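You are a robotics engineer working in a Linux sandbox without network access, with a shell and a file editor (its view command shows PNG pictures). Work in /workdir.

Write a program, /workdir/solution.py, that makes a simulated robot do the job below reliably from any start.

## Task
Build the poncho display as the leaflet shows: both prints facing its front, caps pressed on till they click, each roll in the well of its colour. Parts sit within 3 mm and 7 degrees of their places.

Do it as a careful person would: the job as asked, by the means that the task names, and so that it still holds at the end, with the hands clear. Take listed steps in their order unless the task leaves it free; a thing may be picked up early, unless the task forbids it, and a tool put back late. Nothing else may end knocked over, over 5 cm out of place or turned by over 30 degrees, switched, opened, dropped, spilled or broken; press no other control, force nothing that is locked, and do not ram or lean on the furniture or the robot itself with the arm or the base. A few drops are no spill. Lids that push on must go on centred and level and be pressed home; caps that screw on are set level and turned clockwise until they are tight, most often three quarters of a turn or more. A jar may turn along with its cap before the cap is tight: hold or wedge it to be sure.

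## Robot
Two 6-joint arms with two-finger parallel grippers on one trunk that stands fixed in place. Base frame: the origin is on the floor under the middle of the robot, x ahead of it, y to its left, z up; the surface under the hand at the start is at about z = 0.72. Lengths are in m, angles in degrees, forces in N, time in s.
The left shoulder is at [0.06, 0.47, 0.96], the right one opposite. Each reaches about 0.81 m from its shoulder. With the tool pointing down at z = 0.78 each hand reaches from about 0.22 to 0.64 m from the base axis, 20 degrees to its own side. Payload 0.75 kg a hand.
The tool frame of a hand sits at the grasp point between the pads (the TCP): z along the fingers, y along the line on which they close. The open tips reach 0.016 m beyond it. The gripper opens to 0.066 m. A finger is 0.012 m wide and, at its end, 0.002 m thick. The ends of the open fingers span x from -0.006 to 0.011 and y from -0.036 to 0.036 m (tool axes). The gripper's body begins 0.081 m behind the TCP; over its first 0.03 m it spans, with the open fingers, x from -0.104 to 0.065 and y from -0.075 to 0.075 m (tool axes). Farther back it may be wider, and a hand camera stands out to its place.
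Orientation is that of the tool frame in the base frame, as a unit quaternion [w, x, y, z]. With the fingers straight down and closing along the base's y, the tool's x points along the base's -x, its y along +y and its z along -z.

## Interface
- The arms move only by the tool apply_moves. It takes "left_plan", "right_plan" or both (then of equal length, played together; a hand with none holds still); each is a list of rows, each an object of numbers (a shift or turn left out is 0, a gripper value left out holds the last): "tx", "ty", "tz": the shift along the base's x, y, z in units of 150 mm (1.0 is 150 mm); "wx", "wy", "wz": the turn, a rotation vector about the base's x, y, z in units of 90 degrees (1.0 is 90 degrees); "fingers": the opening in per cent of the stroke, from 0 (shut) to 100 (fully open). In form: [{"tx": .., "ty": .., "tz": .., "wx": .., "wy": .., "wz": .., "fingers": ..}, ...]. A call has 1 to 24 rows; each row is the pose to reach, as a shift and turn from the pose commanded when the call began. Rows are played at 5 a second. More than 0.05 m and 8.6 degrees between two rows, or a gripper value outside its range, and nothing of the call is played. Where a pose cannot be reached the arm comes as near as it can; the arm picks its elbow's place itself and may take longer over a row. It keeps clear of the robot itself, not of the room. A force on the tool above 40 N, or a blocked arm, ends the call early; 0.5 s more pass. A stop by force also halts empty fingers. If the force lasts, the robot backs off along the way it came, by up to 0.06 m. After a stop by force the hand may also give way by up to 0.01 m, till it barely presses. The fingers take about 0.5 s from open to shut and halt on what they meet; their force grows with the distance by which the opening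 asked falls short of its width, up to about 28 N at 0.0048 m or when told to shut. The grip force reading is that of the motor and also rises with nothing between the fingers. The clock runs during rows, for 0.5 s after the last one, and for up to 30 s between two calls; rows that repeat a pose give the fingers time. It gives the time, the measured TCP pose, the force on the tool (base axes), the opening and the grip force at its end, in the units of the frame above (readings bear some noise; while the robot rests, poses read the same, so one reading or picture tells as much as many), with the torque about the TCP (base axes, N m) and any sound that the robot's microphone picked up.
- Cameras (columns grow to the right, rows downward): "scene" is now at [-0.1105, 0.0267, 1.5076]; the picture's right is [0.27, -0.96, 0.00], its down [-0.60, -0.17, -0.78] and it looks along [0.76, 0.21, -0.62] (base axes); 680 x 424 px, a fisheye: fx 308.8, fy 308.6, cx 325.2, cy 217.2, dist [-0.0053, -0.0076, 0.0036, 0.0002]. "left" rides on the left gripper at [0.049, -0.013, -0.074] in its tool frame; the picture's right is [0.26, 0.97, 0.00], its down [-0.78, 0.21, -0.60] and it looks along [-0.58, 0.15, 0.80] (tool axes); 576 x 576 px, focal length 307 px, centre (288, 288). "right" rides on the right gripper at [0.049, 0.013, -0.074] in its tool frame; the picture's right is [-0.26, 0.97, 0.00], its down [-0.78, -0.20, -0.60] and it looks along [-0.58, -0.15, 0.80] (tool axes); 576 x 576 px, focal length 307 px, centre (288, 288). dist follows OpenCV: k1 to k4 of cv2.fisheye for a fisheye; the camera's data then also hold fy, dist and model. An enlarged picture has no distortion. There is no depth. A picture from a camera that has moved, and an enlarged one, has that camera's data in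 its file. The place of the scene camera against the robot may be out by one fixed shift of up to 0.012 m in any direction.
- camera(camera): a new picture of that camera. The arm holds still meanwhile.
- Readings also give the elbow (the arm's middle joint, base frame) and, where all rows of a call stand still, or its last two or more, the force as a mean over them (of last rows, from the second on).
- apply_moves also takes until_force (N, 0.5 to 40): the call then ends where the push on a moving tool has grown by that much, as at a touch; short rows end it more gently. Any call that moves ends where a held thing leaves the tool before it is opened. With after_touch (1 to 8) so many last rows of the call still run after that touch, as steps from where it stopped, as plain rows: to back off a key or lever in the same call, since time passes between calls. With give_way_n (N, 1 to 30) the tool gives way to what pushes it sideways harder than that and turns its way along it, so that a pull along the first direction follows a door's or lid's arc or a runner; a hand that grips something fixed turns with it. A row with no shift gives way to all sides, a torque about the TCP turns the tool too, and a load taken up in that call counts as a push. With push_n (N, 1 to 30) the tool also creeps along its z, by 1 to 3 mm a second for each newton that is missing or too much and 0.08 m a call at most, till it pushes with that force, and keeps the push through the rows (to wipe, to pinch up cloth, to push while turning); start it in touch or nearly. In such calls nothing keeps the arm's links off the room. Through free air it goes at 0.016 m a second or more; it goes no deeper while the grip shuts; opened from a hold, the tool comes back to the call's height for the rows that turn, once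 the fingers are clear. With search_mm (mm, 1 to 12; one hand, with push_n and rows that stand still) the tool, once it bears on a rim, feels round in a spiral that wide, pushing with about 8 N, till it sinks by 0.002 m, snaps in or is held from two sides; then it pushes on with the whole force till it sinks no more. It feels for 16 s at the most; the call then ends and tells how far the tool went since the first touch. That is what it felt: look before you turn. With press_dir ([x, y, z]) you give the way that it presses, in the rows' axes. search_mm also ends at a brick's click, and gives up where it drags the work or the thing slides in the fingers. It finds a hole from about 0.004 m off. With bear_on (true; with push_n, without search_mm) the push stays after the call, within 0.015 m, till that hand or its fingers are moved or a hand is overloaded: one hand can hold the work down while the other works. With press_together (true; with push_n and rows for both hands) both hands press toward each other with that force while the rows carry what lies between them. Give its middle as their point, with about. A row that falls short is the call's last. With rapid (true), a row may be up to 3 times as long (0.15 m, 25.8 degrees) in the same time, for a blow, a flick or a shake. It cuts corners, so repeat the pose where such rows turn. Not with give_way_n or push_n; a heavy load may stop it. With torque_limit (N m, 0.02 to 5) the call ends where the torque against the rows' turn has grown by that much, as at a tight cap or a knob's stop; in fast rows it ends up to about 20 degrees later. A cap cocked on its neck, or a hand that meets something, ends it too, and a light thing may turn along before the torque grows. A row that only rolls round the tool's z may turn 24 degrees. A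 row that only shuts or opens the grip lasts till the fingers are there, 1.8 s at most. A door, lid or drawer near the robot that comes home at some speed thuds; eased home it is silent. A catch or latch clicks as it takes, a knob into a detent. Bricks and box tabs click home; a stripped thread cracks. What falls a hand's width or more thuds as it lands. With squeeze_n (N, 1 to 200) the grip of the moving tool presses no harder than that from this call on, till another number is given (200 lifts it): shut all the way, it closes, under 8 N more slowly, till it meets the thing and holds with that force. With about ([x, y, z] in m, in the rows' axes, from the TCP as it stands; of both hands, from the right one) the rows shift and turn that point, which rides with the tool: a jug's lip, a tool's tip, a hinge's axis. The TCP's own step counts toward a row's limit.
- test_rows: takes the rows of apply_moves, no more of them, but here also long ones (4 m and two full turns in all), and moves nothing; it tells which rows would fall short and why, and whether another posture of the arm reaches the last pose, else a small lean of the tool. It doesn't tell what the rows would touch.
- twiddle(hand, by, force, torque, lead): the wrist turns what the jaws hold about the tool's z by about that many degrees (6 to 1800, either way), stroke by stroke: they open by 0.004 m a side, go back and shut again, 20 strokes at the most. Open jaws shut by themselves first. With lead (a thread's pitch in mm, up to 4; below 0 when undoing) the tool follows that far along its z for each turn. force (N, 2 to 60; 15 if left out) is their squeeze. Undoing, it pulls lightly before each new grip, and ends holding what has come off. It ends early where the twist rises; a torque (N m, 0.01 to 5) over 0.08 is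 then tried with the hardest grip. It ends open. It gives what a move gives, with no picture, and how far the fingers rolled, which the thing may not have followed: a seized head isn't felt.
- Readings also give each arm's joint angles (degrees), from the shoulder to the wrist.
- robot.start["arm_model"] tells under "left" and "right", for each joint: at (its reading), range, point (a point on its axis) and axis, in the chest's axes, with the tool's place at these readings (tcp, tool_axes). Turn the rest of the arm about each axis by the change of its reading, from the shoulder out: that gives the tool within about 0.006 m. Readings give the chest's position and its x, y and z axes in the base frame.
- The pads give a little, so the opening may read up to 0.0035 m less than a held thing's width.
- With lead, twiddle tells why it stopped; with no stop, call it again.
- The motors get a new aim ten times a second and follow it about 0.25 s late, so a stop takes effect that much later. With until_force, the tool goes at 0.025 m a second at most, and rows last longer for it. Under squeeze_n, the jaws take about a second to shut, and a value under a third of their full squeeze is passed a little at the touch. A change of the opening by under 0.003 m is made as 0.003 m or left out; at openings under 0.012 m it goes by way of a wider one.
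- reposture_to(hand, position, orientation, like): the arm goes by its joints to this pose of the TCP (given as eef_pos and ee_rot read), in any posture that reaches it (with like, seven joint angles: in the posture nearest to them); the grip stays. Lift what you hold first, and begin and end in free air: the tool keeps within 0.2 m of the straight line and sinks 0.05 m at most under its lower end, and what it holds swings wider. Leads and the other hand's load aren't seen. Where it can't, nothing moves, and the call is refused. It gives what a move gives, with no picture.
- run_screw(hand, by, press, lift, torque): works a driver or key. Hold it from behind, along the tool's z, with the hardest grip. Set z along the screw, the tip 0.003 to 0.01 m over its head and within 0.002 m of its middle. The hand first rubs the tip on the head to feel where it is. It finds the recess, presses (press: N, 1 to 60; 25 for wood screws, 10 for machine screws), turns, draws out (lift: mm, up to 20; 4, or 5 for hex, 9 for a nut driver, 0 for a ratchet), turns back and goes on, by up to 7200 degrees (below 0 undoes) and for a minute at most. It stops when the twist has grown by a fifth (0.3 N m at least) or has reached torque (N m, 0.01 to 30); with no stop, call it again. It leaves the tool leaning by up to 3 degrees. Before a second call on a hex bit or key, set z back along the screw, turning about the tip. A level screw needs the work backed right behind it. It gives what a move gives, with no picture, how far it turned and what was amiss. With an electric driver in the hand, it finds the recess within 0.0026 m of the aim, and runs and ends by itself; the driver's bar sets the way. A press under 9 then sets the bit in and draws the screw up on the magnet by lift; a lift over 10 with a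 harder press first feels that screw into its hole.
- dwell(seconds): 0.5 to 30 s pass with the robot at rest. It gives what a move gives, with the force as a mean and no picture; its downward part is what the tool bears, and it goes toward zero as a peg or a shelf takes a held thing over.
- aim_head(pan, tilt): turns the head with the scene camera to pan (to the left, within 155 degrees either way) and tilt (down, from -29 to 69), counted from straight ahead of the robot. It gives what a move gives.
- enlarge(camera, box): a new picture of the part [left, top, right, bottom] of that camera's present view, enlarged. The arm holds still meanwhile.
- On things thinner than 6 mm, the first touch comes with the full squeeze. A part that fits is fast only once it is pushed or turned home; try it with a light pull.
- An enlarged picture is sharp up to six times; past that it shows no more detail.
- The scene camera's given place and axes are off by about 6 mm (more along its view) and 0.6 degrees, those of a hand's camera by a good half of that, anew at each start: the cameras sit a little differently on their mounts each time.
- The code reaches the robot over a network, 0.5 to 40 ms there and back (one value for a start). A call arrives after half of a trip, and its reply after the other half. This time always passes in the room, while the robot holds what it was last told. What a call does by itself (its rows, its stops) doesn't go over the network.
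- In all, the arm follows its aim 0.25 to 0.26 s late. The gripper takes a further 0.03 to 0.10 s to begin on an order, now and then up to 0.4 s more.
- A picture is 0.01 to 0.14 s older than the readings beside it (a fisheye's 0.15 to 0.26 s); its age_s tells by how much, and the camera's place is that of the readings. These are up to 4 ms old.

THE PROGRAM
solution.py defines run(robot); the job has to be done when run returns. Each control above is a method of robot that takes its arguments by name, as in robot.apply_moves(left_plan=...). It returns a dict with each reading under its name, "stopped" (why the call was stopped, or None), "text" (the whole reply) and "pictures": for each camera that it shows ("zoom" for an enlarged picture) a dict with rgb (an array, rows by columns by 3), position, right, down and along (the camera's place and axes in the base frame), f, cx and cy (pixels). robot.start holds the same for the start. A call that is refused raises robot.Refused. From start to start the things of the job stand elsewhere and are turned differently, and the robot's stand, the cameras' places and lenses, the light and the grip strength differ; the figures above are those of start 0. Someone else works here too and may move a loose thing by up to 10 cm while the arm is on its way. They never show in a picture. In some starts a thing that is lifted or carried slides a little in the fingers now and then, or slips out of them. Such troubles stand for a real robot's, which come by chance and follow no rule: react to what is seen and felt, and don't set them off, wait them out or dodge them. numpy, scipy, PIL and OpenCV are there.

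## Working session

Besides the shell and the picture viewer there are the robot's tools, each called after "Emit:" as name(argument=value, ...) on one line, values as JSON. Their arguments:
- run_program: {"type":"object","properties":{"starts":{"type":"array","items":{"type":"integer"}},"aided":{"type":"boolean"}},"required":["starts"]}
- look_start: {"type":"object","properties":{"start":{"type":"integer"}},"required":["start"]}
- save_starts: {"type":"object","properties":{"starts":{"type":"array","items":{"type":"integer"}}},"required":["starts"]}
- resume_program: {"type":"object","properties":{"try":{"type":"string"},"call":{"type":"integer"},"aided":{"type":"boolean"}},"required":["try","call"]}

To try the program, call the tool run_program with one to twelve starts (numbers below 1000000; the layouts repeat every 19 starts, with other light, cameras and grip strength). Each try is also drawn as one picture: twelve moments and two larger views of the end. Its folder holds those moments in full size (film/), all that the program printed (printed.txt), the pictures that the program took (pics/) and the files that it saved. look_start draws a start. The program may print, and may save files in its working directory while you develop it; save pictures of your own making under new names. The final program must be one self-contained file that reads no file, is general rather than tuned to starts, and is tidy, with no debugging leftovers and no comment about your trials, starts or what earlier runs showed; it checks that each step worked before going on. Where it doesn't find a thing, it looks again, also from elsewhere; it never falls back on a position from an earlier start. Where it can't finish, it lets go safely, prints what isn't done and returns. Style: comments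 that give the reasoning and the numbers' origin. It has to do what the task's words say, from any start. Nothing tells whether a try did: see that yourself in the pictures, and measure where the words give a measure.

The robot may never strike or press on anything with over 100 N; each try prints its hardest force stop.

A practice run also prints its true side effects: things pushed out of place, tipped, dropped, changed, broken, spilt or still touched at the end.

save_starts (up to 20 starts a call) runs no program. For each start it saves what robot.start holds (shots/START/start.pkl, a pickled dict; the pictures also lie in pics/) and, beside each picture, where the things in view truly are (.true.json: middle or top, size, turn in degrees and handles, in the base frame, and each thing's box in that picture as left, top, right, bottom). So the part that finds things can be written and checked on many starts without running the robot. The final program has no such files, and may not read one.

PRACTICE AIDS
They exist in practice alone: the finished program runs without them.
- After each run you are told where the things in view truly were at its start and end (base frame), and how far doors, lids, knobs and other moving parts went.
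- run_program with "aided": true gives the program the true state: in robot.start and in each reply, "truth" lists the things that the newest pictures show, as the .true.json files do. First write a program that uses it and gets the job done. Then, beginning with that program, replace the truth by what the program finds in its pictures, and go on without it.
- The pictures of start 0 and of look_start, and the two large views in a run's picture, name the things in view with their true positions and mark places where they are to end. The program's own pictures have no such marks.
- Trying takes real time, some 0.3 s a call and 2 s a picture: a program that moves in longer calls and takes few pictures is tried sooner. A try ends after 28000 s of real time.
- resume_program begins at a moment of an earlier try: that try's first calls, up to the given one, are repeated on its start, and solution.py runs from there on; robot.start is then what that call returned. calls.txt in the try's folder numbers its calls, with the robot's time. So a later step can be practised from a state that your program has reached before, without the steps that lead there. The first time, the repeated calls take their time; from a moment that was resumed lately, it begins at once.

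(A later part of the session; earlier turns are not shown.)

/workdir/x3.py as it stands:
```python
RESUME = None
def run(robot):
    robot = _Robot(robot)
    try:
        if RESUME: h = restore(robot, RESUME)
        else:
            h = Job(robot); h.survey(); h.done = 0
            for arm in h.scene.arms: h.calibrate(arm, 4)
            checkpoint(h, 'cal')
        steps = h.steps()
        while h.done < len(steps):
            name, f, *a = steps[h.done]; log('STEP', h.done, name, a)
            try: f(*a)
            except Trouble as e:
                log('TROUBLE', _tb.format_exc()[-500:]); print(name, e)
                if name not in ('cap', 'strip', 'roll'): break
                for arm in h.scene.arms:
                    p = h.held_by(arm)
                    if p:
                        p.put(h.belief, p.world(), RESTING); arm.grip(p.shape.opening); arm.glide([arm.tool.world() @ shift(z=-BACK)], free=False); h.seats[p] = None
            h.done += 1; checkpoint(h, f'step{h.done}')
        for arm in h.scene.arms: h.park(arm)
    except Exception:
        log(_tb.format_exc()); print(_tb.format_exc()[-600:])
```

```bash
cd /workdir; ls; wc -l src/*.py dev.py x3.py; cat build.sh; cat src/a_geometry.py src/b_shapes.py
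```

```text
__pycache__
a1.py
a2.py
a5.py
a6.py
build.sh
cal.pkl
col.py
dev.py
devlib.py
e1.py
e2.py
e3.py
e4.py
e5.py
explib.py
fake.py
kin.py
mont.py
pics
plot.py
rect.py
rep.py
runs
shots
solution.py
src
src_013
start0
t1.py
t10.py
t2.py
t3.py
t4.py
t5.py
t6.py
t7.py
t8.py
t9.py
use.sh
vis0.py
x1.py
x2.py
x3.py
   268 src/a_geometry.py
   142 src/b_shapes.py
   241 src/c_vision.py
   116 src/d_belief.py
   175 src/e_arm.py
   179 src/f_scene.py
   326 src/g_plan.py
   243 src/h_handling.py
   134 src/i_fitting.py
    81 src/j_job.py
    75 dev.py
    24 x3.py
  2004 total
#!/bin/sh
# build.sh            -> final program;   build.sh X.py -> with dev hooks and experiment X.py
cd /workdir
if [ -z "$1" ]; then cat src/*.py > solution.py; else cat src/*.py dev.py "$1" > solution.py; fi
python3 -m py_compile solution.py && wc -l solution.py
"""Builds the poncho display in the leaflet's order: posts, sign, caps, strip, rolls.

The arms are soft and their readings are degrees off, while the fits have half a millimetre of
play. So one Kalman filter holds the errors of the arms and cameras together with the poses of
all parts, and is fed by matching the parts' edges in the pictures. A planner picks hand and
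grip for each part, and sets a part down for a new grip where no single grip will do.

Lengths are in metres. Poses are 4 x 4 matrices; a small change of pose is a twist, a shift
followed by a rotation vector. Angles are in radians, but for the turn_* helpers and leans.
"""
import itertools
from contextlib import suppress
from dataclasses import dataclass, field

import cv2
import numpy as np
from scipy.sparse.csgraph import dijkstra
from scipy.spatial import ConvexHull
from scipy.spatial.transform import Rotation

MM = 0.001
DEG = np.pi / 180


class Trouble(Exception):
    """A step did not work out; the text says what was seen or felt."""


# ---------------------------------------------------------------------------------- poses

def spin(vector):
    vector = np.asarray(vector, float)
    return Rotation.from_rotvec(vector.reshape(-1, 3)).as_matrix().reshape(vector.shape + (3,))


def pose(rotation, place):
    rotation, place = np.asarray(rotation, float), np.asarray(place, float)
    result = np.zeros(np.broadcast_shapes(rotation.shape[:-2], place.shape[:-1]) + (4, 4))
    result[..., :3, :3], result[..., :3, 3], result[..., 3, 3] = rotation, place, 1
    return result


def shift(x=0.0, y=0.0, z=0.0):
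    return pose(np.eye(3), np.stack(np.broadcast_arrays(x, y, z), -1))


def turn(axis, degrees):
    return pose(spin(np.multiply.outer(np.radians(degrees), axis)), np.zeros(3))


def turn_x(degrees):
    return turn((1, 0, 0), degrees)


def turn_y(degrees):
    return turn((0, 1, 0), degrees)


def turn_z(degrees):
    return turn((0, 0, 1), degrees)


def inverse(frame):
    back = np.swapaxes(frame[..., :3, :3], -1, -2)
    return pose(back, -(back @ frame[..., :3, 3:])[..., 0])


def carry(frame, points):
    """The points, given in a frame (or in each of a stack of frames), in that frame's parent."""
    return points @ np.swapaxes(frame[..., :3, :3], -1, -2) + frame[..., None, :3, 3]


def twist(change):
    return pose(spin(change[..., 3:]), change[..., :3])


def untwist(frame):
    turns = Rotation.from_matrix(frame[..., :3, :3].reshape(-1, 3, 3)).as_rotvec()
    return np.concatenate([frame[..., :3, 3], turns.reshape(frame.shape[:-2] + (3,))], -1)


def adjoint(frame):
    """Takes a twist given in a frame to that frame's parent."""
    rotation, result = frame[:3, :3], np.zeros((6, 6))
    result[:3, :3] = result[3:, 3:] = rotation
    result[:3, 3:] = np.cross(frame[:3, 3], rotation.T).T
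    return result


def wrench(point, force):
    return np.r_[force, np.cross(point, force)]


def apart(first, second):
    """Distance and angle between two poses."""
    change = untwist(inverse(first) @ second)
    return np.linalg.norm(change[..., :3], axis=-1), np.linalg.norm(change[..., 3:], axis=-1)


def between(first, second, shares):
    """Poses on the straight way from one pose to another."""
    return first @ twist(np.multiply.outer(shares, untwist(inverse(first) @ second)))


def yaw_of(frame):
    return np.degrees(np.arctan2(frame[1, 0], frame[0, 0]))


def tilt_of(frame):
    return np.degrees(np.arccos(np.clip(frame[2, 2], -1, 1)))


def wrapped(degrees, period=360):
    return (degrees + period / 2) % period - period / 2


def unit(vectors):
    return vectors / (np.linalg.norm(vectors, axis=-1, keepdims=True) + 1e-12)


def spread(shifts, turns):
    """Covariance of a pose from standard deviations in millimetres and degrees."""
    return np.diag(np.r_[np.ones(3) * shifts * MM, np.ones(3) * turns * DEG] ** 2)


# --------------------------------------------------------------------------------- solids

@dataclass
class Solid:
    """A convex body, for telling what hides what and what would touch what."""
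    corners: np.ndarray
    planes: np.ndarray

    @classmethod
    def around(cls, points):
        points = np.array(points, float)
        hull = ConvexHull(points)
        return cls(points[hull.vertices], np.unique(hull.equations.round(6), axis=0))

    def at(self, frame):
        return Solid(carry(frame, self.corners), self.planes @ inverse(frame))

    def gap(self, points):
        """Distance of points from the body; near its edges a little less than the truth."""
        return (self.planes[:, :3] @ points.T + self.planes[:, 3:]).max(0)

    def hides(self, eye, points, grown):
        """Which of the points the body, grown by a margin, hides from an eye."""
        start = self.planes[:, :3] @ eye + self.planes[:, 3] - grown
        rate = self.planes[:, :3] @ (points - eye).T
        share = -start[:, None] / np.where(np.abs(rate) < 1e-12, 1e-12, rate)
        enters = np.where(rate < 0, share, 0).max(0)
        leaves = np.where(rate < 0, 1, share).min(0)
        return np.maximum(enters, 0) < np.minimum(leaves, 1)

    def skin(self, step):
        """Points on the surface, about a step apart, with all corners among them."""
        points = []
        for a, b, c in self.corners[ConvexHull(self.corners).simplices]:
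            count = int(max(np.linalg.norm([a - b, b - c, c - a], axis=1)) / step * 2) + 1
            points += [a + (b - a) * i / count + (c - a) * j / count
                       for i in range(count + 1) for j in range(count + 1 - i)]
        points = np.array(points)
        on_faces = (np.abs(self.planes[:, :3] @ points.T + self.planes[:, 3:]) < 1e-5).sum(0)
        points = np.vstack([self.corners, points[np.argsort(-on_faces, kind='stable')]])
        kept, free = [], np.ones(len(points), bool)
        for index, point in enumerate(points):
            if free[index] or index < len(self.corners):
                kept.append(point)
                free &= np.linalg.norm(points - point, axis=1) > 0.8 * step
        return np.array(kept)


def block(xs, ys, zs):
    return Solid.around(list(itertools.product(xs, ys, zs)))


def round_solid(outline, sides=12):
    """A body of revolution about z from (radius, height) pairs."""
    angles = np.arange(sides) * 2 * np.pi / sides
    return Solid.around([(r * np.cos(a), r * np.sin(a), z) for r, z in outline for a in angles])


def both(value):
    return -value, value


# ------------------------------------------------------------------------------- the arms

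# Link lengths and joint ranges as robot.start["arm_model"] gives them; its third joint is fixed.
SIDE = {'left': 1, 'right': -1}
UPPER_ARM = np.array([0.05955, 0.0, 0.3])
FOREARM, HAND = 0.3, 0.19974
LOWEST = np.radians([-175, -104, 2, -175, 0, -175])
HIGHEST = np.radians([175, 70, 178, 175, 126, 175])


def shoulder(hand):
    return np.array([0.06, 0.47 * SIDE[hand], 0.96])


def links(hand, joints):
    """The frame after each of the six joints; the last one is the tool's."""
    q, sign = np.degrees(np.moveaxis(joints, -1, 0)), -SIDE[hand]
    steps = [shift(*shoulder(hand)) @ turn_z(sign * q[0]), turn_y(q[1]),
             shift(*UPPER_ARM) @ turn_y(q[2]), turn_z(sign * q[3]),
             shift(z=FOREARM) @ turn_y(q[4]), turn_z(sign * q[5]) @ shift(z=HAND)]
    return list(itertools.accumulate(steps, np.matmul))


def tool_at(hand, joints):
    return links(hand, joints)[-1]


def jacobian(hand, joints):
    """The twist of the tool, in the base frame, for a turn of each joint."""
    frames, sign = links(hand, joints), -SIDE[hand]
    axes = [sign * f[:3, 2] if k in (0, 3, 5) else f[:3, 1] for k, f in enumerate(frames)]
    return np.array([np.r_[np.cross(f[:3, 3], axis), axis] for f, axis in zip(frames, axes)]).T


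def joints_for(hand, tool):
    """The joints for a tool pose (elbow up, wrist bent forward) and the shoulder-to-wrist span."""
    wrist = tool[..., :3, 3] - HAND * tool[..., :3, 2] - shoulder(hand)
    span, upper = np.linalg.norm(wrist, axis=-1), np.linalg.norm(UPPER_ARM)
    crank = np.arctan2(UPPER_ARM[0], UPPER_ARM[2])
    bend = np.arccos(np.clip((span ** 2 - upper ** 2 - FOREARM ** 2) / (2 * upper * FOREARM), -1, 1))
    swing = np.arctan2(wrist[..., 1], wrist[..., 0])
    lift = (np.arctan2(np.hypot(wrist[..., 0], wrist[..., 1]), wrist[..., 2]) - crank
            - np.arctan2(FOREARM * np.sin(bend), upper + FOREARM * np.cos(bend)))
    rest = inverse(turn_z(swing / DEG) @ turn_y((lift + bend + crank) / DEG)) @ tool
    sign = -SIDE[hand]
    return np.stack([sign * swing, lift, bend + crank,
                     sign * np.arctan2(rest[..., 1, 2], rest[..., 0, 2]),
                     np.arccos(np.clip(rest[..., 2, 2], -1, 1)),
                     sign * np.arctan2(rest[..., 2, 1], -rest[..., 2, 0])], -1), span


def attitude(heading, lean, rolled=False):
    """The tool leaning from straight down toward a heading, its jaws level.

    The hand camera is on the lower side, or on the upper one if the tool is rolled over."""
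    return turn_z(heading) @ turn_y(180 - np.asarray(lean)) @ turn_z(180 * np.asarray(rolled))


# The gripper in the tool frame: the task's figures, and the rest as the scene camera shows it.
STROKE, TIP = 0.066, 0.016
FINGER = Solid.around([(x, y, z) for xs, thick, z in (((-0.006, 0.011), 0.003, TIP),
                                                      ((-0.020, 0.030), 0.033, -0.055),
                                                      ((-0.020, 0.030), 0.036, -0.081))
                       for x in xs for y in (0, thick)])
MIRROR = np.diag([1.0, -1.0, 1.0, 1.0])
HOUSING = [
    Solid.around([(x, y, z) for z in (-0.081, -0.105) for wide, long in ((0.02, 0.075), (0.032, 0.04))
                  for x in both(wide) for y in both(long)]),
    block((0.030, 0.068), both(0.026), (-0.066, -0.100)),
    block((-0.104, -0.030), both(0.023), (-0.081, -0.135)),
    block(both(0.035), both(0.04), (-0.105, -0.23)),
]
UPPER_SOLID = block((-0.035, 0.095), both(0.04), (-0.03, 0.33))
FORE_SOLID = block(both(0.032), both(0.036), (0.0, 0.31))
# The robot's own platform, and the turrets that the arms stand on.
TRUNK = [block((-0.4, 0.184), both(0.62), (0.5, 0.833))] + [
    block((-0.04, 0.15), (0.37 * side, 0.57 * side), (0.8, 1.0)) for side in SIDE.values()]


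def fingers(opening):
    return [FINGER.at(side @ shift(y=opening / 2)) for side in (np.eye(4), MIRROR)]


# ------------------------------------------------------------------------------ the parts

# All sizes are measured on the parts. The board's top is the floor that everything stands on.
BOARD_TOP, TABLE_TOP, PLINTH_HIGH = 0.729, 0.720, 0.040
# In the plinth's frame: origin in the middle of its top, x along it, the front toward -y.
SOCKETS = [(x, 0.050, -0.020) for x in both(0.140)]
WELLS = [(0.05 * k - 0.125, -0.012, -0.020) for k in range(6)]
SLOT = (0.0, -0.058, -0.012)
# In a post's frame: origin in the middle of its foot, the groove toward +x.
POST_HIGH, GROOVE_FLOOR, PEG_X, PEG_HIGH = 0.158, 0.020, -0.002, 0.009

# Hue, its tolerance, and the ranges of saturation and brightness with the board's grey as 1.
COLOURS = {
    'grey': (0, 400, (-1, 0.17), (0.62, 1.45)),
    'teal': (174, 16, (0.28, 0.75), (0.25, 2.0)),
    'cream': (0, 400, (-1, 0.26), (1.05, 9)),
    'wood': (37, 14, (0.15, 0.52), (0.8, 9)),
    'ochre': (39, 6, (0.5, 0.92), (0.25, 1.9)),
    'red': (0, 13, (0.45, 2), (0.5, 9)),
    'orange': (26, 8, (0.5, 2), (0.7, 9)),
    'yellow': (51, 8, (0.45, 2), (0.8, 9)),
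    'green': (127, 22, (0.35, 2), (0.4, 9)),
    'blue': (220, 16, (0.4, 2), (0.4, 9)),
    'purple': (272, 22, (0.35, 2), (0.4, 9)),
}
ROLL_COLOURS = ['red', 'orange', 'yellow', 'green', 'blue', 'purple']


def line(*corners, step=0.003):
    """Samples along a chain of straight edges, as rows of point and direction."""
    rows = []
    for start, end in itertools.pairwise(np.array(corners, float)):
        length = np.linalg.norm(end - start)
        count = max(2, int(length / step))
        # The last millimetres are left out: at a corner the next edge blurs this one.
        shares = 0.5 + ((np.arange(count) + 0.5) / count - 0.5) * max(0.5, 1 - 0.003 / length)
        rows.append(np.c_[start + np.outer(shares, end - start), np.tile(unit(end - start), (count, 1))])
    return np.vstack(rows)


def rectangle(x, y, z, long, wide, step=0.003):
    return line(*[(x + a * long / 2, y + b * wide / 2, z)
                  for a, b in ((-1, -1), (1, -1), (1, 1), (-1, 1), (-1, -1))], step=step)


def box_edges(long, wide, low, high, step=0.003):
    return np.vstack([rectangle(0, 0, z, long, wide, step) for z in (low, high)] + [
        line((x, y, low), (x, y, high), step=step) for x in both(long / 2) for y in both(wide / 2)])


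def circle(x, y, z, radius, count=36):
    a = np.arange(count) * 2 * np.pi / count
    return np.c_[x + radius * np.cos(a), y + radius * np.sin(a), 0 * a + z, -np.sin(a), np.cos(a), 0 * a]


def lattice(xs, ys, zs):
    return np.array(list(itertools.product(xs, ys, zs)), float)


@dataclass(eq=False)
class Shape:
    """One kind of part, with its origin in the middle of its foot and z up."""
    solids: list
    creases: np.ndarray             # sharp edges
    coloured: np.ndarray            # points that show the part's colour from any side
    outline: tuple = ()             # (radius, height) along a round part's wall
    width: float = 0.0              # between the jaws
    opening: float = 0.0            # of the jaws on the way to and from it
    high: float = 0.0
    stand: list = field(default_factory=list)   # what holds it on the board
    sure: float = 0.5               # the share of its edges that a picture has to show

    def edges(self, eye):
        """The creases, and the contour that a round wall shows to an eye in the part's frame."""
        if not self.outline:
            return self.creases
        wall = line(*[(r, 0, z) for r, z in self.outline], step=0.002)
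        r, z, out, up = wall[:, 0], wall[:, 2], wall[:, 5], -wall[:, 3]
        cosine = (r - up * (eye[2] - z) / np.maximum(out, 1e-6)) / max(np.hypot(*eye[:2]), 1e-6)
        rows = [self.creases]
        for side in (-1, 1):
            a = np.arctan2(eye[1], eye[0]) + side * np.arccos(np.clip(cosine, -1, 1))
            points = np.c_[r * np.cos(a), r * np.sin(a), z]
            normals = np.c_[out * np.cos(a), out * np.sin(a), up]
            rows.append(np.c_[points, unit(np.cross(normals, points - eye))][np.abs(cosine) < 0.97])
        return np.vstack(rows)


def plate(long, high, feet, colour_heights):
    """A 5 mm plate along x with its print toward -y, between two pairs of blocks."""
    return Shape([block(both(long / 2), both(0.0025), (0, high))], box_edges(long, 0.005, 0, high),
                 lattice(np.linspace(-0.45, 0.45, 13) * long, [0], colour_heights),
                 width=0.005, opening=0.026, high=high,
                 stand=[block((x - 0.009, x + 0.009), both(0.02), (0, 0.018)) for x in both(feet)])


def post_edges():
    half, lip, flare, back = 0.011, 0.00315, 0.006, 0.003
    rows = [rectangle(0, 0, 0, 0.022, 0.022), circle(PEG_X, 0, POST_HIGH + PEG_HIGH, 0.0026, 10),
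            line(*[(x, y, POST_HIGH) for x, y in ((half, flare), (half, half), (-half, half), (-half, -half),
                                                  (half, -half), (half, -flare))], step=0.002),
            line((back, -half, POST_HIGH), (back, half, POST_HIGH), step=0.002)]
    rows += [line((x, y, 0), (x, y, POST_HIGH), step=0.005) for x in both(half) for y in both(half)]
    for side in (-1, 1):
        rows += [line((half, side * lip, GROOVE_FLOOR), (half, side * lip, POST_HIGH - 0.007), step=0.005),
                 line((half, side * lip, POST_HIGH - 0.007), (half, side * flare, POST_HIGH),
                      (back, side * flare, POST_HIGH), step=0.002)]
    return np.vstack(rows)


BOARD = Shape([block(both(0.42), both(0.17), (-0.009, 0))], rectangle(0, 0, 0, 0.84, 0.34, 0.008),
              lattice(np.linspace(-0.4, 0.4, 11), np.linspace(-0.15, 0.15, 5), [0]))
PLINTH = Shape(
    [block(both(0.165), both(0.072), (-0.028, 0))],
    np.vstack([box_edges(0.330, 0.144, -0.028, 0, 0.006), rectangle(*SLOT[:2], 0, 0.202, 0.0058, 0.005)]
              + [circle(x, y, 0, 0.0244, 28) for x, y, _ in WELLS]
              + [rectangle(x, y, 0, 0.0228, 0.0228, 0.002) for x, y, _ in SOCKETS]),
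    lattice(np.linspace(-0.155, 0.155, 12), (-0.045, 0.025, 0.067), [0]),
    sure=0.75)      # a shift by one well leaves two thirds of its edges in place
SIGN = plate(0.272, 0.136, 0.085, (0.025, 0.045, 0.128))
STRIP = plate(0.200, 0.040, 0.070, (0.010, 0.031))
POST = Shape([block(both(0.011), both(0.011), (0, POST_HIGH)),
              round_solid([(0.004, POST_HIGH), (0.0026, POST_HIGH + PEG_HIGH)], 8).at(shift(PEG_X))],
             post_edges(), lattice(both(0.007), both(0.007), np.linspace(0.03, 0.155, 8)),
             width=0.022, opening=0.046, high=POST_HIGH + PEG_HIGH,
             stand=[block(both(0.019), both(0.019), (0, 0.018))])
CAP_OUTLINE = [(0.0155, 0), (0.0155, 0.012), (0.005, 0.026), (0.001, 0.034)]
CAP = Shape([round_solid(CAP_OUTLINE[:2]), round_solid([(0.011, 0.012), CAP_OUTLINE[-1]], 8)],
            np.vstack([circle(0, 0, z, radius) for radius, z in CAP_OUTLINE[:2]]),
            np.vstack([circle(0, 0, 0.006, 0.011, 10)[:, :3], lattice([0], [0], (0.008, 0.015, 0.022))]),
            outline=CAP_OUTLINE, width=0.031, opening=0.054, high=0.034)
# A roll's top is rounded off; the label's two borders are its only sharp edges.
ROLL_OUTLINE = [(0.019, 0)] + [(0.0122 + 0.0068 * np.cos(a), 0.0882 + 0.0068 * np.sin(a))
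                               for a in np.radians(np.arange(0, 91, 9))]
ROLL = Shape([round_solid(ROLL_OUTLINE[:2] + ROLL_OUTLINE[-1:])],
             np.vstack([circle(0, 0, z, 0.0192) for z in (0.040, 0.070)]),
             np.vstack([circle(0, 0, z, 0.012, 8)[:, :3] for z in (0.010, 0.026, 0.078, 0.090)]),
             outline=ROLL_OUTLINE, width=0.038, opening=0.058, high=0.095,
             stand=[round_solid([(0.026, 0), (0.026, 0.010)])])
PLATES = (SIGN, STRIP)
```

```bash
cd /workdir; cat src/c_vision.py src/d_belief.py
```

```text
# ------------------------------------------------------------------------------- pictures

class View:
    """A pinhole picture from one camera, which stood at a frame of the filter."""

    def __init__(self, picture, eye):
        self.eye, self.rgb, self.focal = eye, picture['rgb'], picture['f']
        self.centre = np.array([picture['cx'], picture['cy']]) - 0.5
        self.size = np.array(self.rgb.shape[1::-1])
        self.smooth = cv2.GaussianBlur(self.rgb.astype(np.float32), (0, 0), 0.8)
        self.grey = None
        self._grain = {}

    def pixels(self, points):
        return points[..., :2] / np.maximum(points[..., 2:], 0.005) * self.focal + self.centre

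    def shows(self, points):
        pixels = self.pixels(points)
        return (points[..., 2] > 0.02) & (pixels > 3).all(-1) & (pixels < self.size - 4).all(-1)

    @staticmethod
    def read(image, pixels):
        """The values of an image at a list or a table of pixels; 0 outside it."""
        shape = pixels.shape[:-1] + image.shape[2:]
        if not pixels.size:
            return np.zeros(shape)
        return cv2.remap(image, pixels.reshape(len(pixels), -1, 2).astype(np.float32), None,
                         cv2.INTER_LINEAR).reshape(shape)

    def trace(self, relative, edges):
        """Edge samples as pixels, their normals there, and the pixels' rate with the part's twist."""
        rotation, points = relative[:3, :3], carry(relative, edges[:, :3])
        lens = np.zeros((len(edges), 2, 3))
        lens[:, 0, 0] = lens[:, 1, 1] = 1
        lens[:, :, 2] = -points[:, :2] / points[:, 2:]
        lens = lens * (self.focal / points[:, 2, None, None]) @ rotation
        along = unit((lens @ edges[:, 3:, None])[..., 0])
        rates = np.concatenate([lens, np.cross(edges[:, None, :3], lens)], -1)
        return self.pixels(points), np.c_[along[:, 1], -along[:, 0]], rates

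    def grain(self, blur):
        """The direction of edges at each pixel, as a doubled angle, with a length up to 1."""
        if blur not in self._grain:
            dx, dy = (cv2.Sobel(self.smooth, -1, *order) / 8 for order in ((1, 0), (0, 1)))
            field_ = np.dstack([(dx * dx - dy * dy).sum(2), 2 * (dx * dy).sum(2)])
            # Faint edges count as much as strong ones once they stand out of the noise.
            length = np.linalg.norm(field_, axis=2, keepdims=True)
            self._grain[blur] = cv2.GaussianBlur(field_ / (length + 4 + 6 * np.median(length)), (0, 0), blur)
        return self._grain[blur]

    def balance(self, pixels):
        """Takes the board's grey from the dull ones among pixels that should show the board."""
        values = self.read(self.smooth, pixels)
        values = values[values.max(1) > 15]
        dull = values[values.min(1) > 0.62 * values.max(1)]
        self.grey = np.median(dull, 0) if len(dull) > 20 else np.full(3, np.median(self.smooth))

    def tones(self):
        """Hue, saturation and brightness with the board's grey as white."""
        return cv2.cvtColor((self.smooth / self.grey).astype(np.float32), cv2.COLOR_RGB2HSV)

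    def likeness(self, colour):
        """From 0 to 1 at each pixel: how well it has that colour."""
        hue, tolerance, saturations, brightnesses = COLOURS[colour]
        h, s, v = np.moveaxis(self.tones(), -1, 0)
        margins = [(tolerance - np.abs(wrapped(h - hue))) / (0.5 * tolerance),
                   (s - saturations[0]) / 0.08, (saturations[1] - s) / 0.08,
                   (v - brightnesses[0]) / 0.15, (brightnesses[1] - v) / 0.15]
        return np.clip(0.5 + np.min(margins, 0), 0, 1).astype(np.float32)

    def edge_near(self, pixels, normals, reach):
        """For each sample, how far along its normal the picture has an edge, and whether it has."""
        steps = np.arange(-reach - 2, reach + 2.01, 0.5)
        along = np.c_[-normals[:, 1], normals[:, 0]]
        lanes = []
        for side in (-2.0, 0.0, 2.0):
            at = (pixels + side * along)[:, None] + steps[:, None] * normals[:, None]
            lanes.append(cv2.remap(self.smooth, at.astype(np.float32), None, cv2.INTER_LINEAR,
                                   borderMode=cv2.BORDER_REPLICATE))
        profile = np.mean(lanes, 0)
        across = np.linalg.norm(profile[:, 4:] - profile[:, :-4], axis=2)
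        aslant = np.linalg.norm(lanes[2] - lanes[0], axis=2)[:, 3:-3] / 2
        before, here, after, steps = across[:, :-2], across[:, 1:-1], across[:, 2:], steps[3:-3]
        # An edge is a step of 5 levels or more that runs within some 25 degrees of the model's.
        peak = (here >= before) & (here > after) & (here > 5) & (aslant < 0.45 * here)
        merit = peak * np.minimum(here, 25) * np.exp(-0.5 * (steps / (0.6 * reach)) ** 2)
        best = np.arange(len(pixels)), merit.argmax(1)
        bend = np.minimum(before[best] - 2 * here[best] + after[best], -1e-6)
        return steps[best[1]] + np.clip(0.25 * (before[best] - after[best]) / bend, -1, 1), merit[best] > 0


def doubled(normals):
    return np.stack([normals[..., 0] ** 2 - normals[..., 1] ** 2, 2 * normals[..., 0] * normals[..., 1]], -1)


def visible_edges(view, shape, relative, covers=()):
    """The edge samples that are in the picture and not behind anything.

    relative is the part's pose in the camera's frame; covers are (solid, margin) in that frame."""
    eye = inverse(relative)[:3, 3]
    edges = shape.edges(eye)
    edges = edges[view.shows(carry(relative, edges[:, :3]))]
    for solid in shape.solids:
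        edges = edges[~solid.hides(eye, edges[:, :3], -0.2 * MM)]
    for solid, margin in covers:
        edges = edges[~solid.hides(np.zeros(3), carry(relative, edges[:, :3]), margin)]
    return edges


@dataclass
class Match:
    """How a shape fits a picture."""
    relative: np.ndarray            # its pose in the camera's frame
    count: int                      # edge samples that should be seen
    share: float                    # of those, the share found
    information: np.ndarray = None  # what the edges tell about a twist from that pose
    pull: np.ndarray = None
    merit: float = -np.inf


def first_guesses(view, edges, relative, doubt, count=4):
    """Twists within the doubt at which the edges fall on edges of the picture.

    Every shift in the picture is tried, for a few values of what else the doubt allows."""
    edges = edges[::len(edges) // 160 + 1]
    pixels, normals, rates = view.trace(relative, edges)
    mean = rates.mean(0)
    sway = mean @ doubt @ mean.T + np.eye(2)
    reach = int(min(3.2 * np.sqrt(np.linalg.eigvalsh(sway)[-1]), 130)) + 1
    gain = doubt @ mean.T @ np.linalg.inv(sway)
    sizes, axes = np.linalg.eigh(doubt - gain @ mean @ doubt)
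    rest = axes * np.sqrt(np.maximum(sizes, 0))
    _, sizes, axes = np.linalg.svd((normals[:, None] @ rates)[:, 0] @ rest / np.sqrt(len(edges)), full_matrices=False)
    if reach <= 4 and sizes[0] < 1.3:
        return [np.zeros(6)]
    stride = 1 + reach // 50
    steps = [min(int(2.5 * size / (2 + stride) + 0.4), most) for size, most in zip(sizes, (4, 2, 1))]
    grain = np.pad(view.grain(0.6 + 0.7 * stride), ((reach, reach), (reach, reach), (0, 0)))
    offsets = np.arange(-reach, reach + 1, stride)
    moves = np.stack(np.meshgrid(offsets, offsets), -1)
    unlikely = (moves @ np.linalg.inv(sway) * moves).sum(-1)
    peaks = []
    for values in itertools.product(*[np.arange(-n, n + 1) * 2.5 / (n + 0.5) for n in steps]):
        change = rest @ axes[:3].T @ values
        pixels, normals, _ = view.trace(relative @ twist(change), edges)
        total = np.zeros(moves.shape, np.float32)
        for (x, y), direction in zip(np.clip(pixels + 0.5, 0, view.size - 1).astype(int), doubled(normals)):
            total += grain[y:y + 2 * reach + 1:stride, x:x + 2 * reach + 1:stride] * direction.astype(np.float32)
        score = (total.sum(-1) / len(edges) - 0.006 * (unlikely + np.dot(values, values))).astype(np.float32)
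        tops = np.argwhere(score == cv2.dilate(score, np.ones((5, 5))))
        peaks += [(score[y, x], change + gain @ moves[y, x])
                  for y, x in tops[np.argsort(-score[tuple(tops.T)])[:count]]]
    guesses = []
    for _, change in sorted(peaks, key=lambda peak: -peak[0]):
        if len(guesses) < count and all(np.abs(rates @ (change - other)).mean() > 2.5 for other in guesses):
            guesses.append(change)
    return guesses


def refine(view, shape, expected, doubt, change, covers):
    """Draws the shape's edges onto the picture's, from a first guess of its twist."""
    relative, prior = expected @ twist(change), np.linalg.inv(doubt)
    for reach in (7, 5, 3, 2):
        if reach in (7, 3):
            edges = visible_edges(view, shape, relative, covers)
        if len(edges) < 12:
            return Match(expected, len(edges), 0.0)
        pixels, normals, rates = view.trace(relative, edges)
        miss, found = view.edge_near(pixels, normals, reach)
        rates = (normals[:, None] @ rates)[:, 0]
        # The shapes are true to about 0.15 mm. Neighbouring samples share that error, so a
        # whole part counts as no more than 24 independent ones.
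        noise = np.hypot(0.3, 0.15 * MM * view.focal / carry(relative, edges[:, :3])[:, 2])
        weight = found / noise ** 2 / max(1, found.sum() / 24)
        offset, step = untwist(inverse(expected) @ relative), np.zeros(6)
        for _ in range(3):
            robust = weight / (1 + ((miss - rates @ step) / np.maximum(reach / 4, noise)) ** 2)
            information = rates.T @ (rates * robust[:, None])
            step = np.linalg.solve(information + prior, rates.T @ (robust * miss) - prior @ offset)
        relative, miss = relative @ twist(step), miss - rates @ step
    share = np.mean(found * np.exp(-0.5 * (miss / (0.6 + noise)) ** 2))
    offset = untwist(inverse(expected) @ relative)
    return Match(relative, len(edges), share, information, rates.T @ (robust * miss),
                 share - 0.004 * offset @ prior @ offset)


def match(view, shape, expected, doubt, covers=()):
    """The best fit of a shape near its expected pose in the camera's frame."""
    edges = visible_edges(view, shape, expected, covers)
    if len(edges) < 12:
        return Match(expected, len(edges), 0.0)
    return max((refine(view, shape, expected, doubt, change, covers)
                for change in first_guesses(view, edges, expected, doubt)), key=lambda found: found.merit)


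def candidates(view, shape, likeness, rests, allowed):
    """Searches a view for a shape, by its colour and edges, in each of the ways it may rest.

    allowed(points) tells where in the base frame its middle may be. Gives poses, the best first."""
    eye = view.eye.world()
    camera, stride = inverse(eye), 3
    # Its middle lies on or near a pixel of its colour, even where other things hide that spot.
    near = 7 + int(0.3 * np.ptp(shape.coloured, axis=0).max() * view.focal / max(eye[2, 3] - BOARD_TOP, 0.3))
    rows, columns = np.nonzero(cv2.dilate(likeness, np.ones((near, near)))[::stride, ::stride] > 0.5)
    rays = np.c_[(np.c_[columns, rows] * stride - view.centre) / view.focal, np.ones(len(rows))] @ eye[:3, :3].T
    rays, found = rays[rays[:, 2] < -0.2], []
    for rest in rests:
        middle = carry(rest, shape.coloured).mean(0)
        places = eye[:3, 3] + rays * (middle[2] - eye[2, 3]) / rays[:, 2:]
        places = places[allowed(places)] - middle
        places = places[::len(places) // 4000 + 1]
        moves = (places @ camera[:3, :3].T).astype(np.float32)[:, None]
        probes = carry(camera @ rest, shape.coloured[::len(shape.coloured) // 20 + 1]).astype(np.float32)
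        colour = view.read(likeness, view.pixels(moves + probes)).mean(1)
        # Within a tile of 12 cm the shape shows much the same edges.
        tiles = np.where(colour > 0.4, np.floor(places[:, :2] / 0.12 + 50) @ (100, 1), 0)
        for tile in np.unique(tiles[tiles > 0]):
            chosen = np.flatnonzero(tiles == tile)
            chosen = chosen[np.argsort(-colour[chosen])[:400]]
            relative = camera @ shift(*places[chosen[0]]) @ rest
            edges = visible_edges(view, shape, relative)
            if len(edges) >= 12:
                edges = edges[::len(edges) // 120 + 1]
                points = moves[chosen] - moves[chosen[0]] + carry(relative, edges[:, :3]).astype(np.float32)
                grain = view.read(view.grain(2.0), view.pixels(points))
                score = (grain * doubled(view.trace(relative, edges)[1])).sum(-1).mean(1) + 0.4 * colour[chosen]
                found += [(score[k], shift(*places[chosen[k]]) @ rest) for k in np.argsort(-score)[:40:4]]
    return [frame for _, frame in sorted(found, key=lambda entry: -entry[0])[:400]]


def distinct(frames, points, gap, count):
    """The first few poses that put some points of a shape at least a gap apart."""
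    kept = []
    for frame in frames:
        if all(np.linalg.norm(carry(frame, points) - carry(other, points), axis=1).mean() > gap for other in kept):
            kept.append(frame)
            if len(kept) == count:
                break
    return kept


# ----------------------------------------------------------------------------- the filter

class Belief:
    """The joint covariance of all frames; each frame keeps its own best estimate."""

    def __init__(self):
        self.frames, self.covariance = [], np.zeros((0, 0))

    def join(self, frame, doubt):
        frame.slot = slice(6 * len(self.frames), 6 * len(self.frames) + 6)
        self.frames.append(frame)
        self.covariance = np.pad(self.covariance, (0, 6))
        self.loosen(frame, doubt)

    def loosen(self, frame, doubt, kept=1.0):
        """Adds doubt to a frame, of whose old error a share is kept."""
        self.covariance[frame.slot] *= kept
        self.covariance[:, frame.slot] *= kept
        self.covariance[frame.slot, frame.slot] += doubt

    def rates(self, frame, origin=None):
        """How a frame's pose against another changes with the state, as a twist in its own axes."""
        result = np.zeros((6, len(self.covariance)))
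        for link, sign in ((frame, 1), (origin, -1)):
            while link is not None:
                result[:, link.slot] += sign * link.rates()
                link = link.parent
        return adjoint(inverse(frame.world())) @ result

    def doubt(self, frame, origin=None):
        rates = self.rates(frame, origin)
        return rates @ self.covariance @ rates.T

    def fuse(self, frame, origin, found):
        """Takes in a match of a frame's shape in a picture from the camera at origin."""
        rates = self.rates(frame, origin)
        doubt = rates @ self.covariance @ rates.T + spread(0.05, 0.02)
        offset = untwist(inverse(frame.world()) @ origin.world() @ found.relative)
        after = np.linalg.inv(np.linalg.inv(doubt) + found.information)
        gain = self.covariance @ rates.T @ np.linalg.inv(doubt)
        change = gain @ after @ (found.pull + found.information @ offset)
        self.covariance -= gain @ (doubt - after) @ gain.T
        self.covariance = (self.covariance + self.covariance.T) / 2
        for each in self.frames:
            each.correct(change[each.slot])


class Frame:
    """An estimated pose against a parent frame, or against the base."""

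    def __init__(self, belief, local, doubt, parent=None):
        self.belief, self.local, self.parent = belief, local, parent
        belief.join(self, doubt)

    def world(self):
        return self.local if self.parent is None else self.parent.world() @ self.local

    def rates(self):
        return adjoint(self.world())

    def correct(self, change):
        self.local = self.local @ twist(change)


class Joints:
    """An arm's readings and the constant offsets by which its joints truly differ from them."""
    parent = None

    def __init__(self, belief, hand):
        self.belief, self.hand, self.reading, self.offset = belief, hand, np.zeros(6), np.zeros(6)
        # The task says that a hand lies some millimetres and up to 6 degrees off: the degrees
        # have to be in the wrist, as the long links would make centimetres of them.
        belief.join(self, np.diag(np.radians([1.0, 1.0, 1.5, 3.5, 3.5, 3.5]) ** 2))

    def true(self):
        return self.reading + self.offset

    def world(self):
        return tool_at(self.hand, self.true())

    def rates(self):
        return jacobian(self.hand, self.true())

    def correct(self, change):
        self.offset = self.offset + change
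        # A linear step leaves an error of the order of its square.
        self.belief.loosen(self, np.eye(6) * (0.5 * change @ change) ** 2)


class Part(Frame):
    """A thing of the job. Its parent is the tool that holds it, the plinth it sits in, or none."""

    def __init__(self, belief, name, shape, colour):
        super().__init__(belief, np.eye(4), spread(1, 1))
        self.name, self.shape, self.colour = name, shape, colour
        self.known = False

    def solids(self):
        frame = self.world()
        return [solid.at(frame) for solid in self.shape.solids]

    def corners(self):
        return np.vstack([solid.corners for solid in self.solids()])

    def unsettle(self, doubt, kept=1.0):
        """Adds doubt, but none about a round part's own axis: no picture would ever settle that."""
        axes = np.r_[np.ones(5), 0 if self.shape.outline else 1]
        self.belief.loosen(self, doubt * np.outer(axes, axes), kept)

    def put(self, frame, doubt, parent=None):
        """Starts the estimate anew from a pose in the base frame."""
        self.parent, self.known = parent, True
        self.local = frame if parent is None else inverse(parent.world()) @ frame
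        self.unsettle(doubt, kept=0.0)
```

```bash
cd /workdir; cat src/e_arm.py
```

```text
# ---------------------------------------------------------------------------- moving an arm

# What the joint offsets do not explain of a tool's pose; it changes with the posture.
WANDER = spread(0.5, 0.1)
# Of each joint's drive in N m/rad, from how far it gives under a known load.
STIFFNESS = np.array([43, 200, 170, 10, 42, 10])
# A joint comes to rest short of its command: it sags under the arm's weight, and its friction
# grows with that load. The figures are a fit to the lag of the joints at rest, in degrees.
WEIGHTS = (0.83, 1.53, 0.49)        # for each metre of lever of the elbow, the wrist and the tool
SAG = np.array([0, 1, 0.72, 4.5, 2.3, 14])
FRICTION = np.array([0.14, 0.15, 0.08, 0.14, 0.19, 0.13])
LOAD_FRICTION = np.array([0, 0.57, 0.57, 0, 0, 0])
# Drawn in and high up, where an arm hides nothing of the board from the head.
PARKED = np.radians([15, -30, 112, 0, 90, 0])


def camera_pose(picture):
    u, _, v = np.linalg.svd(np.column_stack([picture['right'], picture['down'], picture['along']]))
    return pose(u @ v, picture['position'])


def lead(hand, joints, sense, push):
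    """How far a command has to lead joints that turn in some sense, to exert a wrench as well."""
    frames, rates = links(hand, joints), jacobian(hand, joints)
    masses = frames[2], frames[4], frames[5] @ shift(-0.021)
    load = sum(wrench(frame[:3, 3], (0, 0, -weight)) @ rates * (np.arange(6) < bearers)
               for frame, weight, bearers in zip(masses, WEIGHTS, (2, 3, 6)))
    return np.radians(sense * (FRICTION + LOAD_FRICTION * np.abs(load)) - SAG * load) + push @ rates / STIFFNESS


def duration(hand, path):
    """Rows that each leg of a joint path takes at full speed, well within a row's limits."""
    tools = tool_at(hand, path)
    distance, angle = apart(tools[:-1], tools[1:])
    return np.max([distance / 0.04, angle / (7 * DEG), np.abs(np.diff(path, axis=0)).max(1) / (9 * DEG)], 0)


def resampled(hand, path, steps):
    """A joint path cut up anew; steps(total) gives the cuts, counted in rows at full speed."""
    fine = np.vstack([np.linspace(a, b, 12, endpoint=False) for a, b in itertools.pairwise(path)] + [path[-1]])
    clock = np.r_[0, np.cumsum(duration(hand, fine) + 1e-9)]
    cuts = steps(clock[-1])
    return np.column_stack([np.interp(cuts, clock, joint) for joint in fine.T])


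def eased(total, speed):
    """Cuts that start gently and end slowly, so that the joints stop where their leads say."""
    cuts, step = [0.0], 0.15
    while cuts[-1] < total:
        step = min(speed, 2 * step, 0.45 * (total - cuts[-1]) + 0.02)
        cuts.append(min(total, cuts[-1] + step))
    return np.array(cuts[1:])


class Arm:
    def __init__(self, robot, belief, hand, team):
        self.robot, self.hand, self.team = robot, hand, team
        self.joints = Joints(belief, hand)
        self.tool = Frame(belief, np.eye(4), WANDER, self.joints)
        self.command, self.sense, self.width, self.heard = None, np.zeros(6), STROKE, ''
        self.note(robot.start)
        # The task puts a hand camera's error at a good half of 6 mm and 0.6 degrees.
        self.lens = robot.start['pictures'][hand]
        self.eye = Frame(belief, inverse(self.joints.world()) @ camera_pose(self.lens), spread(3, 0.35), self.tool)

    def note(self, reply):
        """Takes the readings; the tool's pose has finer digits than the joints and sharpens them."""
        joints = np.radians(np.delete(reply[self.hand + '_joint angles'], 2))
        w, x, y, z = reply[self.hand + '_ee_rot']
        read = pose(Rotation.from_quat([x, y, z, w]).as_matrix(), reply[self.hand + '_eef_pos'])
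        tool = tool_at(self.hand, joints)
        scale = 1 / np.r_[[0.08 * MM] * 3, [0.04 * DEG] * 3]
        rates = scale[:, None] * (adjoint(inverse(tool)) @ jacobian(self.hand, joints))
        joints += np.linalg.solve(rates.T @ rates + np.eye(6) / (0.03 * DEG) ** 2,
                                  rates.T @ (scale * untwist(inverse(tool) @ read)))
        kept = np.exp(-np.abs(joints - self.joints.reading).max() / (25 * DEG))
        self.tool.local = twist(kept * untwist(self.tool.local))
        self.tool.belief.loosen(self.tool, (1 - kept ** 2) * WANDER, kept)
        self.joints.reading, self.width = joints, reply[self.hand + '_grip_width']
        self.heard += reply['text'].lower()

    def solids(self, wider=0.0):
        frames = links(self.hand, self.joints.true())
        return ([solid.at(self.tool.world()) for solid in fingers(self.width + wider) + HOUSING]
                + [UPPER_SOLID.at(frames[1]), FORE_SOLID.at(frames[3])])

    def joints_for(self, tools):
        return joints_for(self.hand, tools @ inverse(self.tool.local))[0]

    def reset(self, joints):
        """Goes to a posture by the robot's own means, which makes the commanded pose known."""
        command = tool_at(self.hand, joints + lead(self.hand, joints, 0, np.zeros(6)))
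        x, y, z, w = Rotation.from_matrix(command[:3, :3]).as_quat()
        self.command = tool_at(self.hand, self.joints.reading)
        self.note(self.robot.reposture_to(
            hand=self.hand, position=command[:3, 3].tolist(), orientation=[w, x, y, z],
            like=np.insert(np.degrees(joints), 2, 0).tolist()))
        self.command, self.sense = command, np.zeros(6)

    def halt(self, reply, reason):
        """A stop drops the commands of both arms, and rows count from those: so both get new ones."""
        for arm in self.team:
            arm.note(reply)
            with suppress(self.robot.Refused):
                arm.reset(arm.joints.reading)
        raise Trouble(reason)

    def play(self, commands, opening=None):
        """Sends commanded tool poses as rows, with more between them where they lie far apart."""
        poses = [self.command]
        for command in commands:
            distance, angle = apart(poses[-1], command)
            count = int(max(distance / 0.049, angle / (8.4 * DEG))) + 1
            poses += list(between(poses[-1], command, np.arange(1, count + 1) / count))
        for chunk in np.array_split(np.array(poses[1:]), (len(poses) + 22) // 24):
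            shifts = (chunk[:, :3, 3] - self.command[:3, 3]) / 0.15
            turns = untwist(chunk @ inverse(self.command))[:, 3:] / (90 * DEG)
            rows = [dict(zip(('tx', 'ty', 'tz', 'wx', 'wy', 'wz'), row)) for row in np.c_[shifts, turns].tolist()]
            if opening is not None:
                rows[0]['fingers'] = float(np.clip(100 * opening / STROKE, 0, 100))
            reply = self.robot.apply_moves(**{self.hand + '_plan': rows})
            if reply['stopped']:
                self.halt(reply, reply['stopped'])
            self.note(reply)
            self.command = chunk[-1]
        return reply

    def grip(self, opening):
        self.play([self.command] * 2, opening)

    def run(self, rows, opening=None, forces=None):
        """Goes through true joint positions, one a row, the tool exerting a force in each."""
        commands, anchor = [], self.joints.true()
        for row, force in zip(rows, np.zeros((len(rows), 3)) if forces is None else forces):
            moved = np.abs(row - anchor) > 0.04 * DEG
            self.sense, anchor = np.where(moved, np.sign(row - anchor), self.sense), np.where(moved, row, anchor)
            push = wrench(tool_at(self.hand, row)[:3, 3], force)
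            commands.append(row - self.joints.offset + lead(self.hand, row, self.sense, push))
        return self.play(tool_at(self.hand, np.array(commands + commands[-1:])), opening)

    def follow(self, path, speed=1.0, opening=None, free=True):
        """Runs smoothly along a joint path. In free air it ends within a few millimetres."""
        rows = resampled(self.hand, np.vstack([self.joints.true(), path]), lambda total: eased(total, speed))
        reply = self.run(rows, opening)
        distance, angle = apart(tool_at(self.hand, rows[-1]), self.joints.world())
        if free and (distance > 0.011 or angle > 3 * DEG):
            self.halt(reply, f'the {self.hand} hand stopped {distance / MM:.0f} mm short')

    def path_through(self, tools):
        """The joints for tool poses that lie close together and near the present one."""
        path = self.joints_for(np.array([self.tool.world(), *tools]))
        if (np.abs(np.diff(path, axis=0)) > 35 * DEG).any() or (path < LOWEST).any() or (path > HIGHEST).any():
            raise Trouble(f'the {self.hand} wrist cannot follow a straight move')
        return path[1:]

    def glide(self, tools, speed=0.5, free=True):
        """Moves the tool along straight lines through some poses."""
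        poses = [self.tool.world()]
        for tool in tools:
            distance, angle = apart(poses[-1], tool)
            count = int(max(distance / 0.015, angle / (5 * DEG))) + 1
            poses += list(between(poses[-1], tool, np.arange(1, count + 1) / count))
        self.follow(self.path_through(poses[1:]), speed, free=free)

    def haul(self, tool, force):
        """Steps toward a pose with a level force; gives the lag, and the force for the next step."""
        goal = self.joints_for(tool)
        self.run([goal], forces=[force])
        lag = (tool - self.tool.world())[:2, 3]
        rates = (adjoint(shift(*-tool[:3, 3])) @ jacobian(self.hand, goal))[:2]
        force = force + np.r_[0.6 * np.linalg.solve(rates / STIFFNESS @ rates.T, lag), 0]
        # Some 5 N a hand move the plinth; much more would only mean that it has met something.
        return np.linalg.norm(lag), force * min(1, 12 / np.linalg.norm(force))
```

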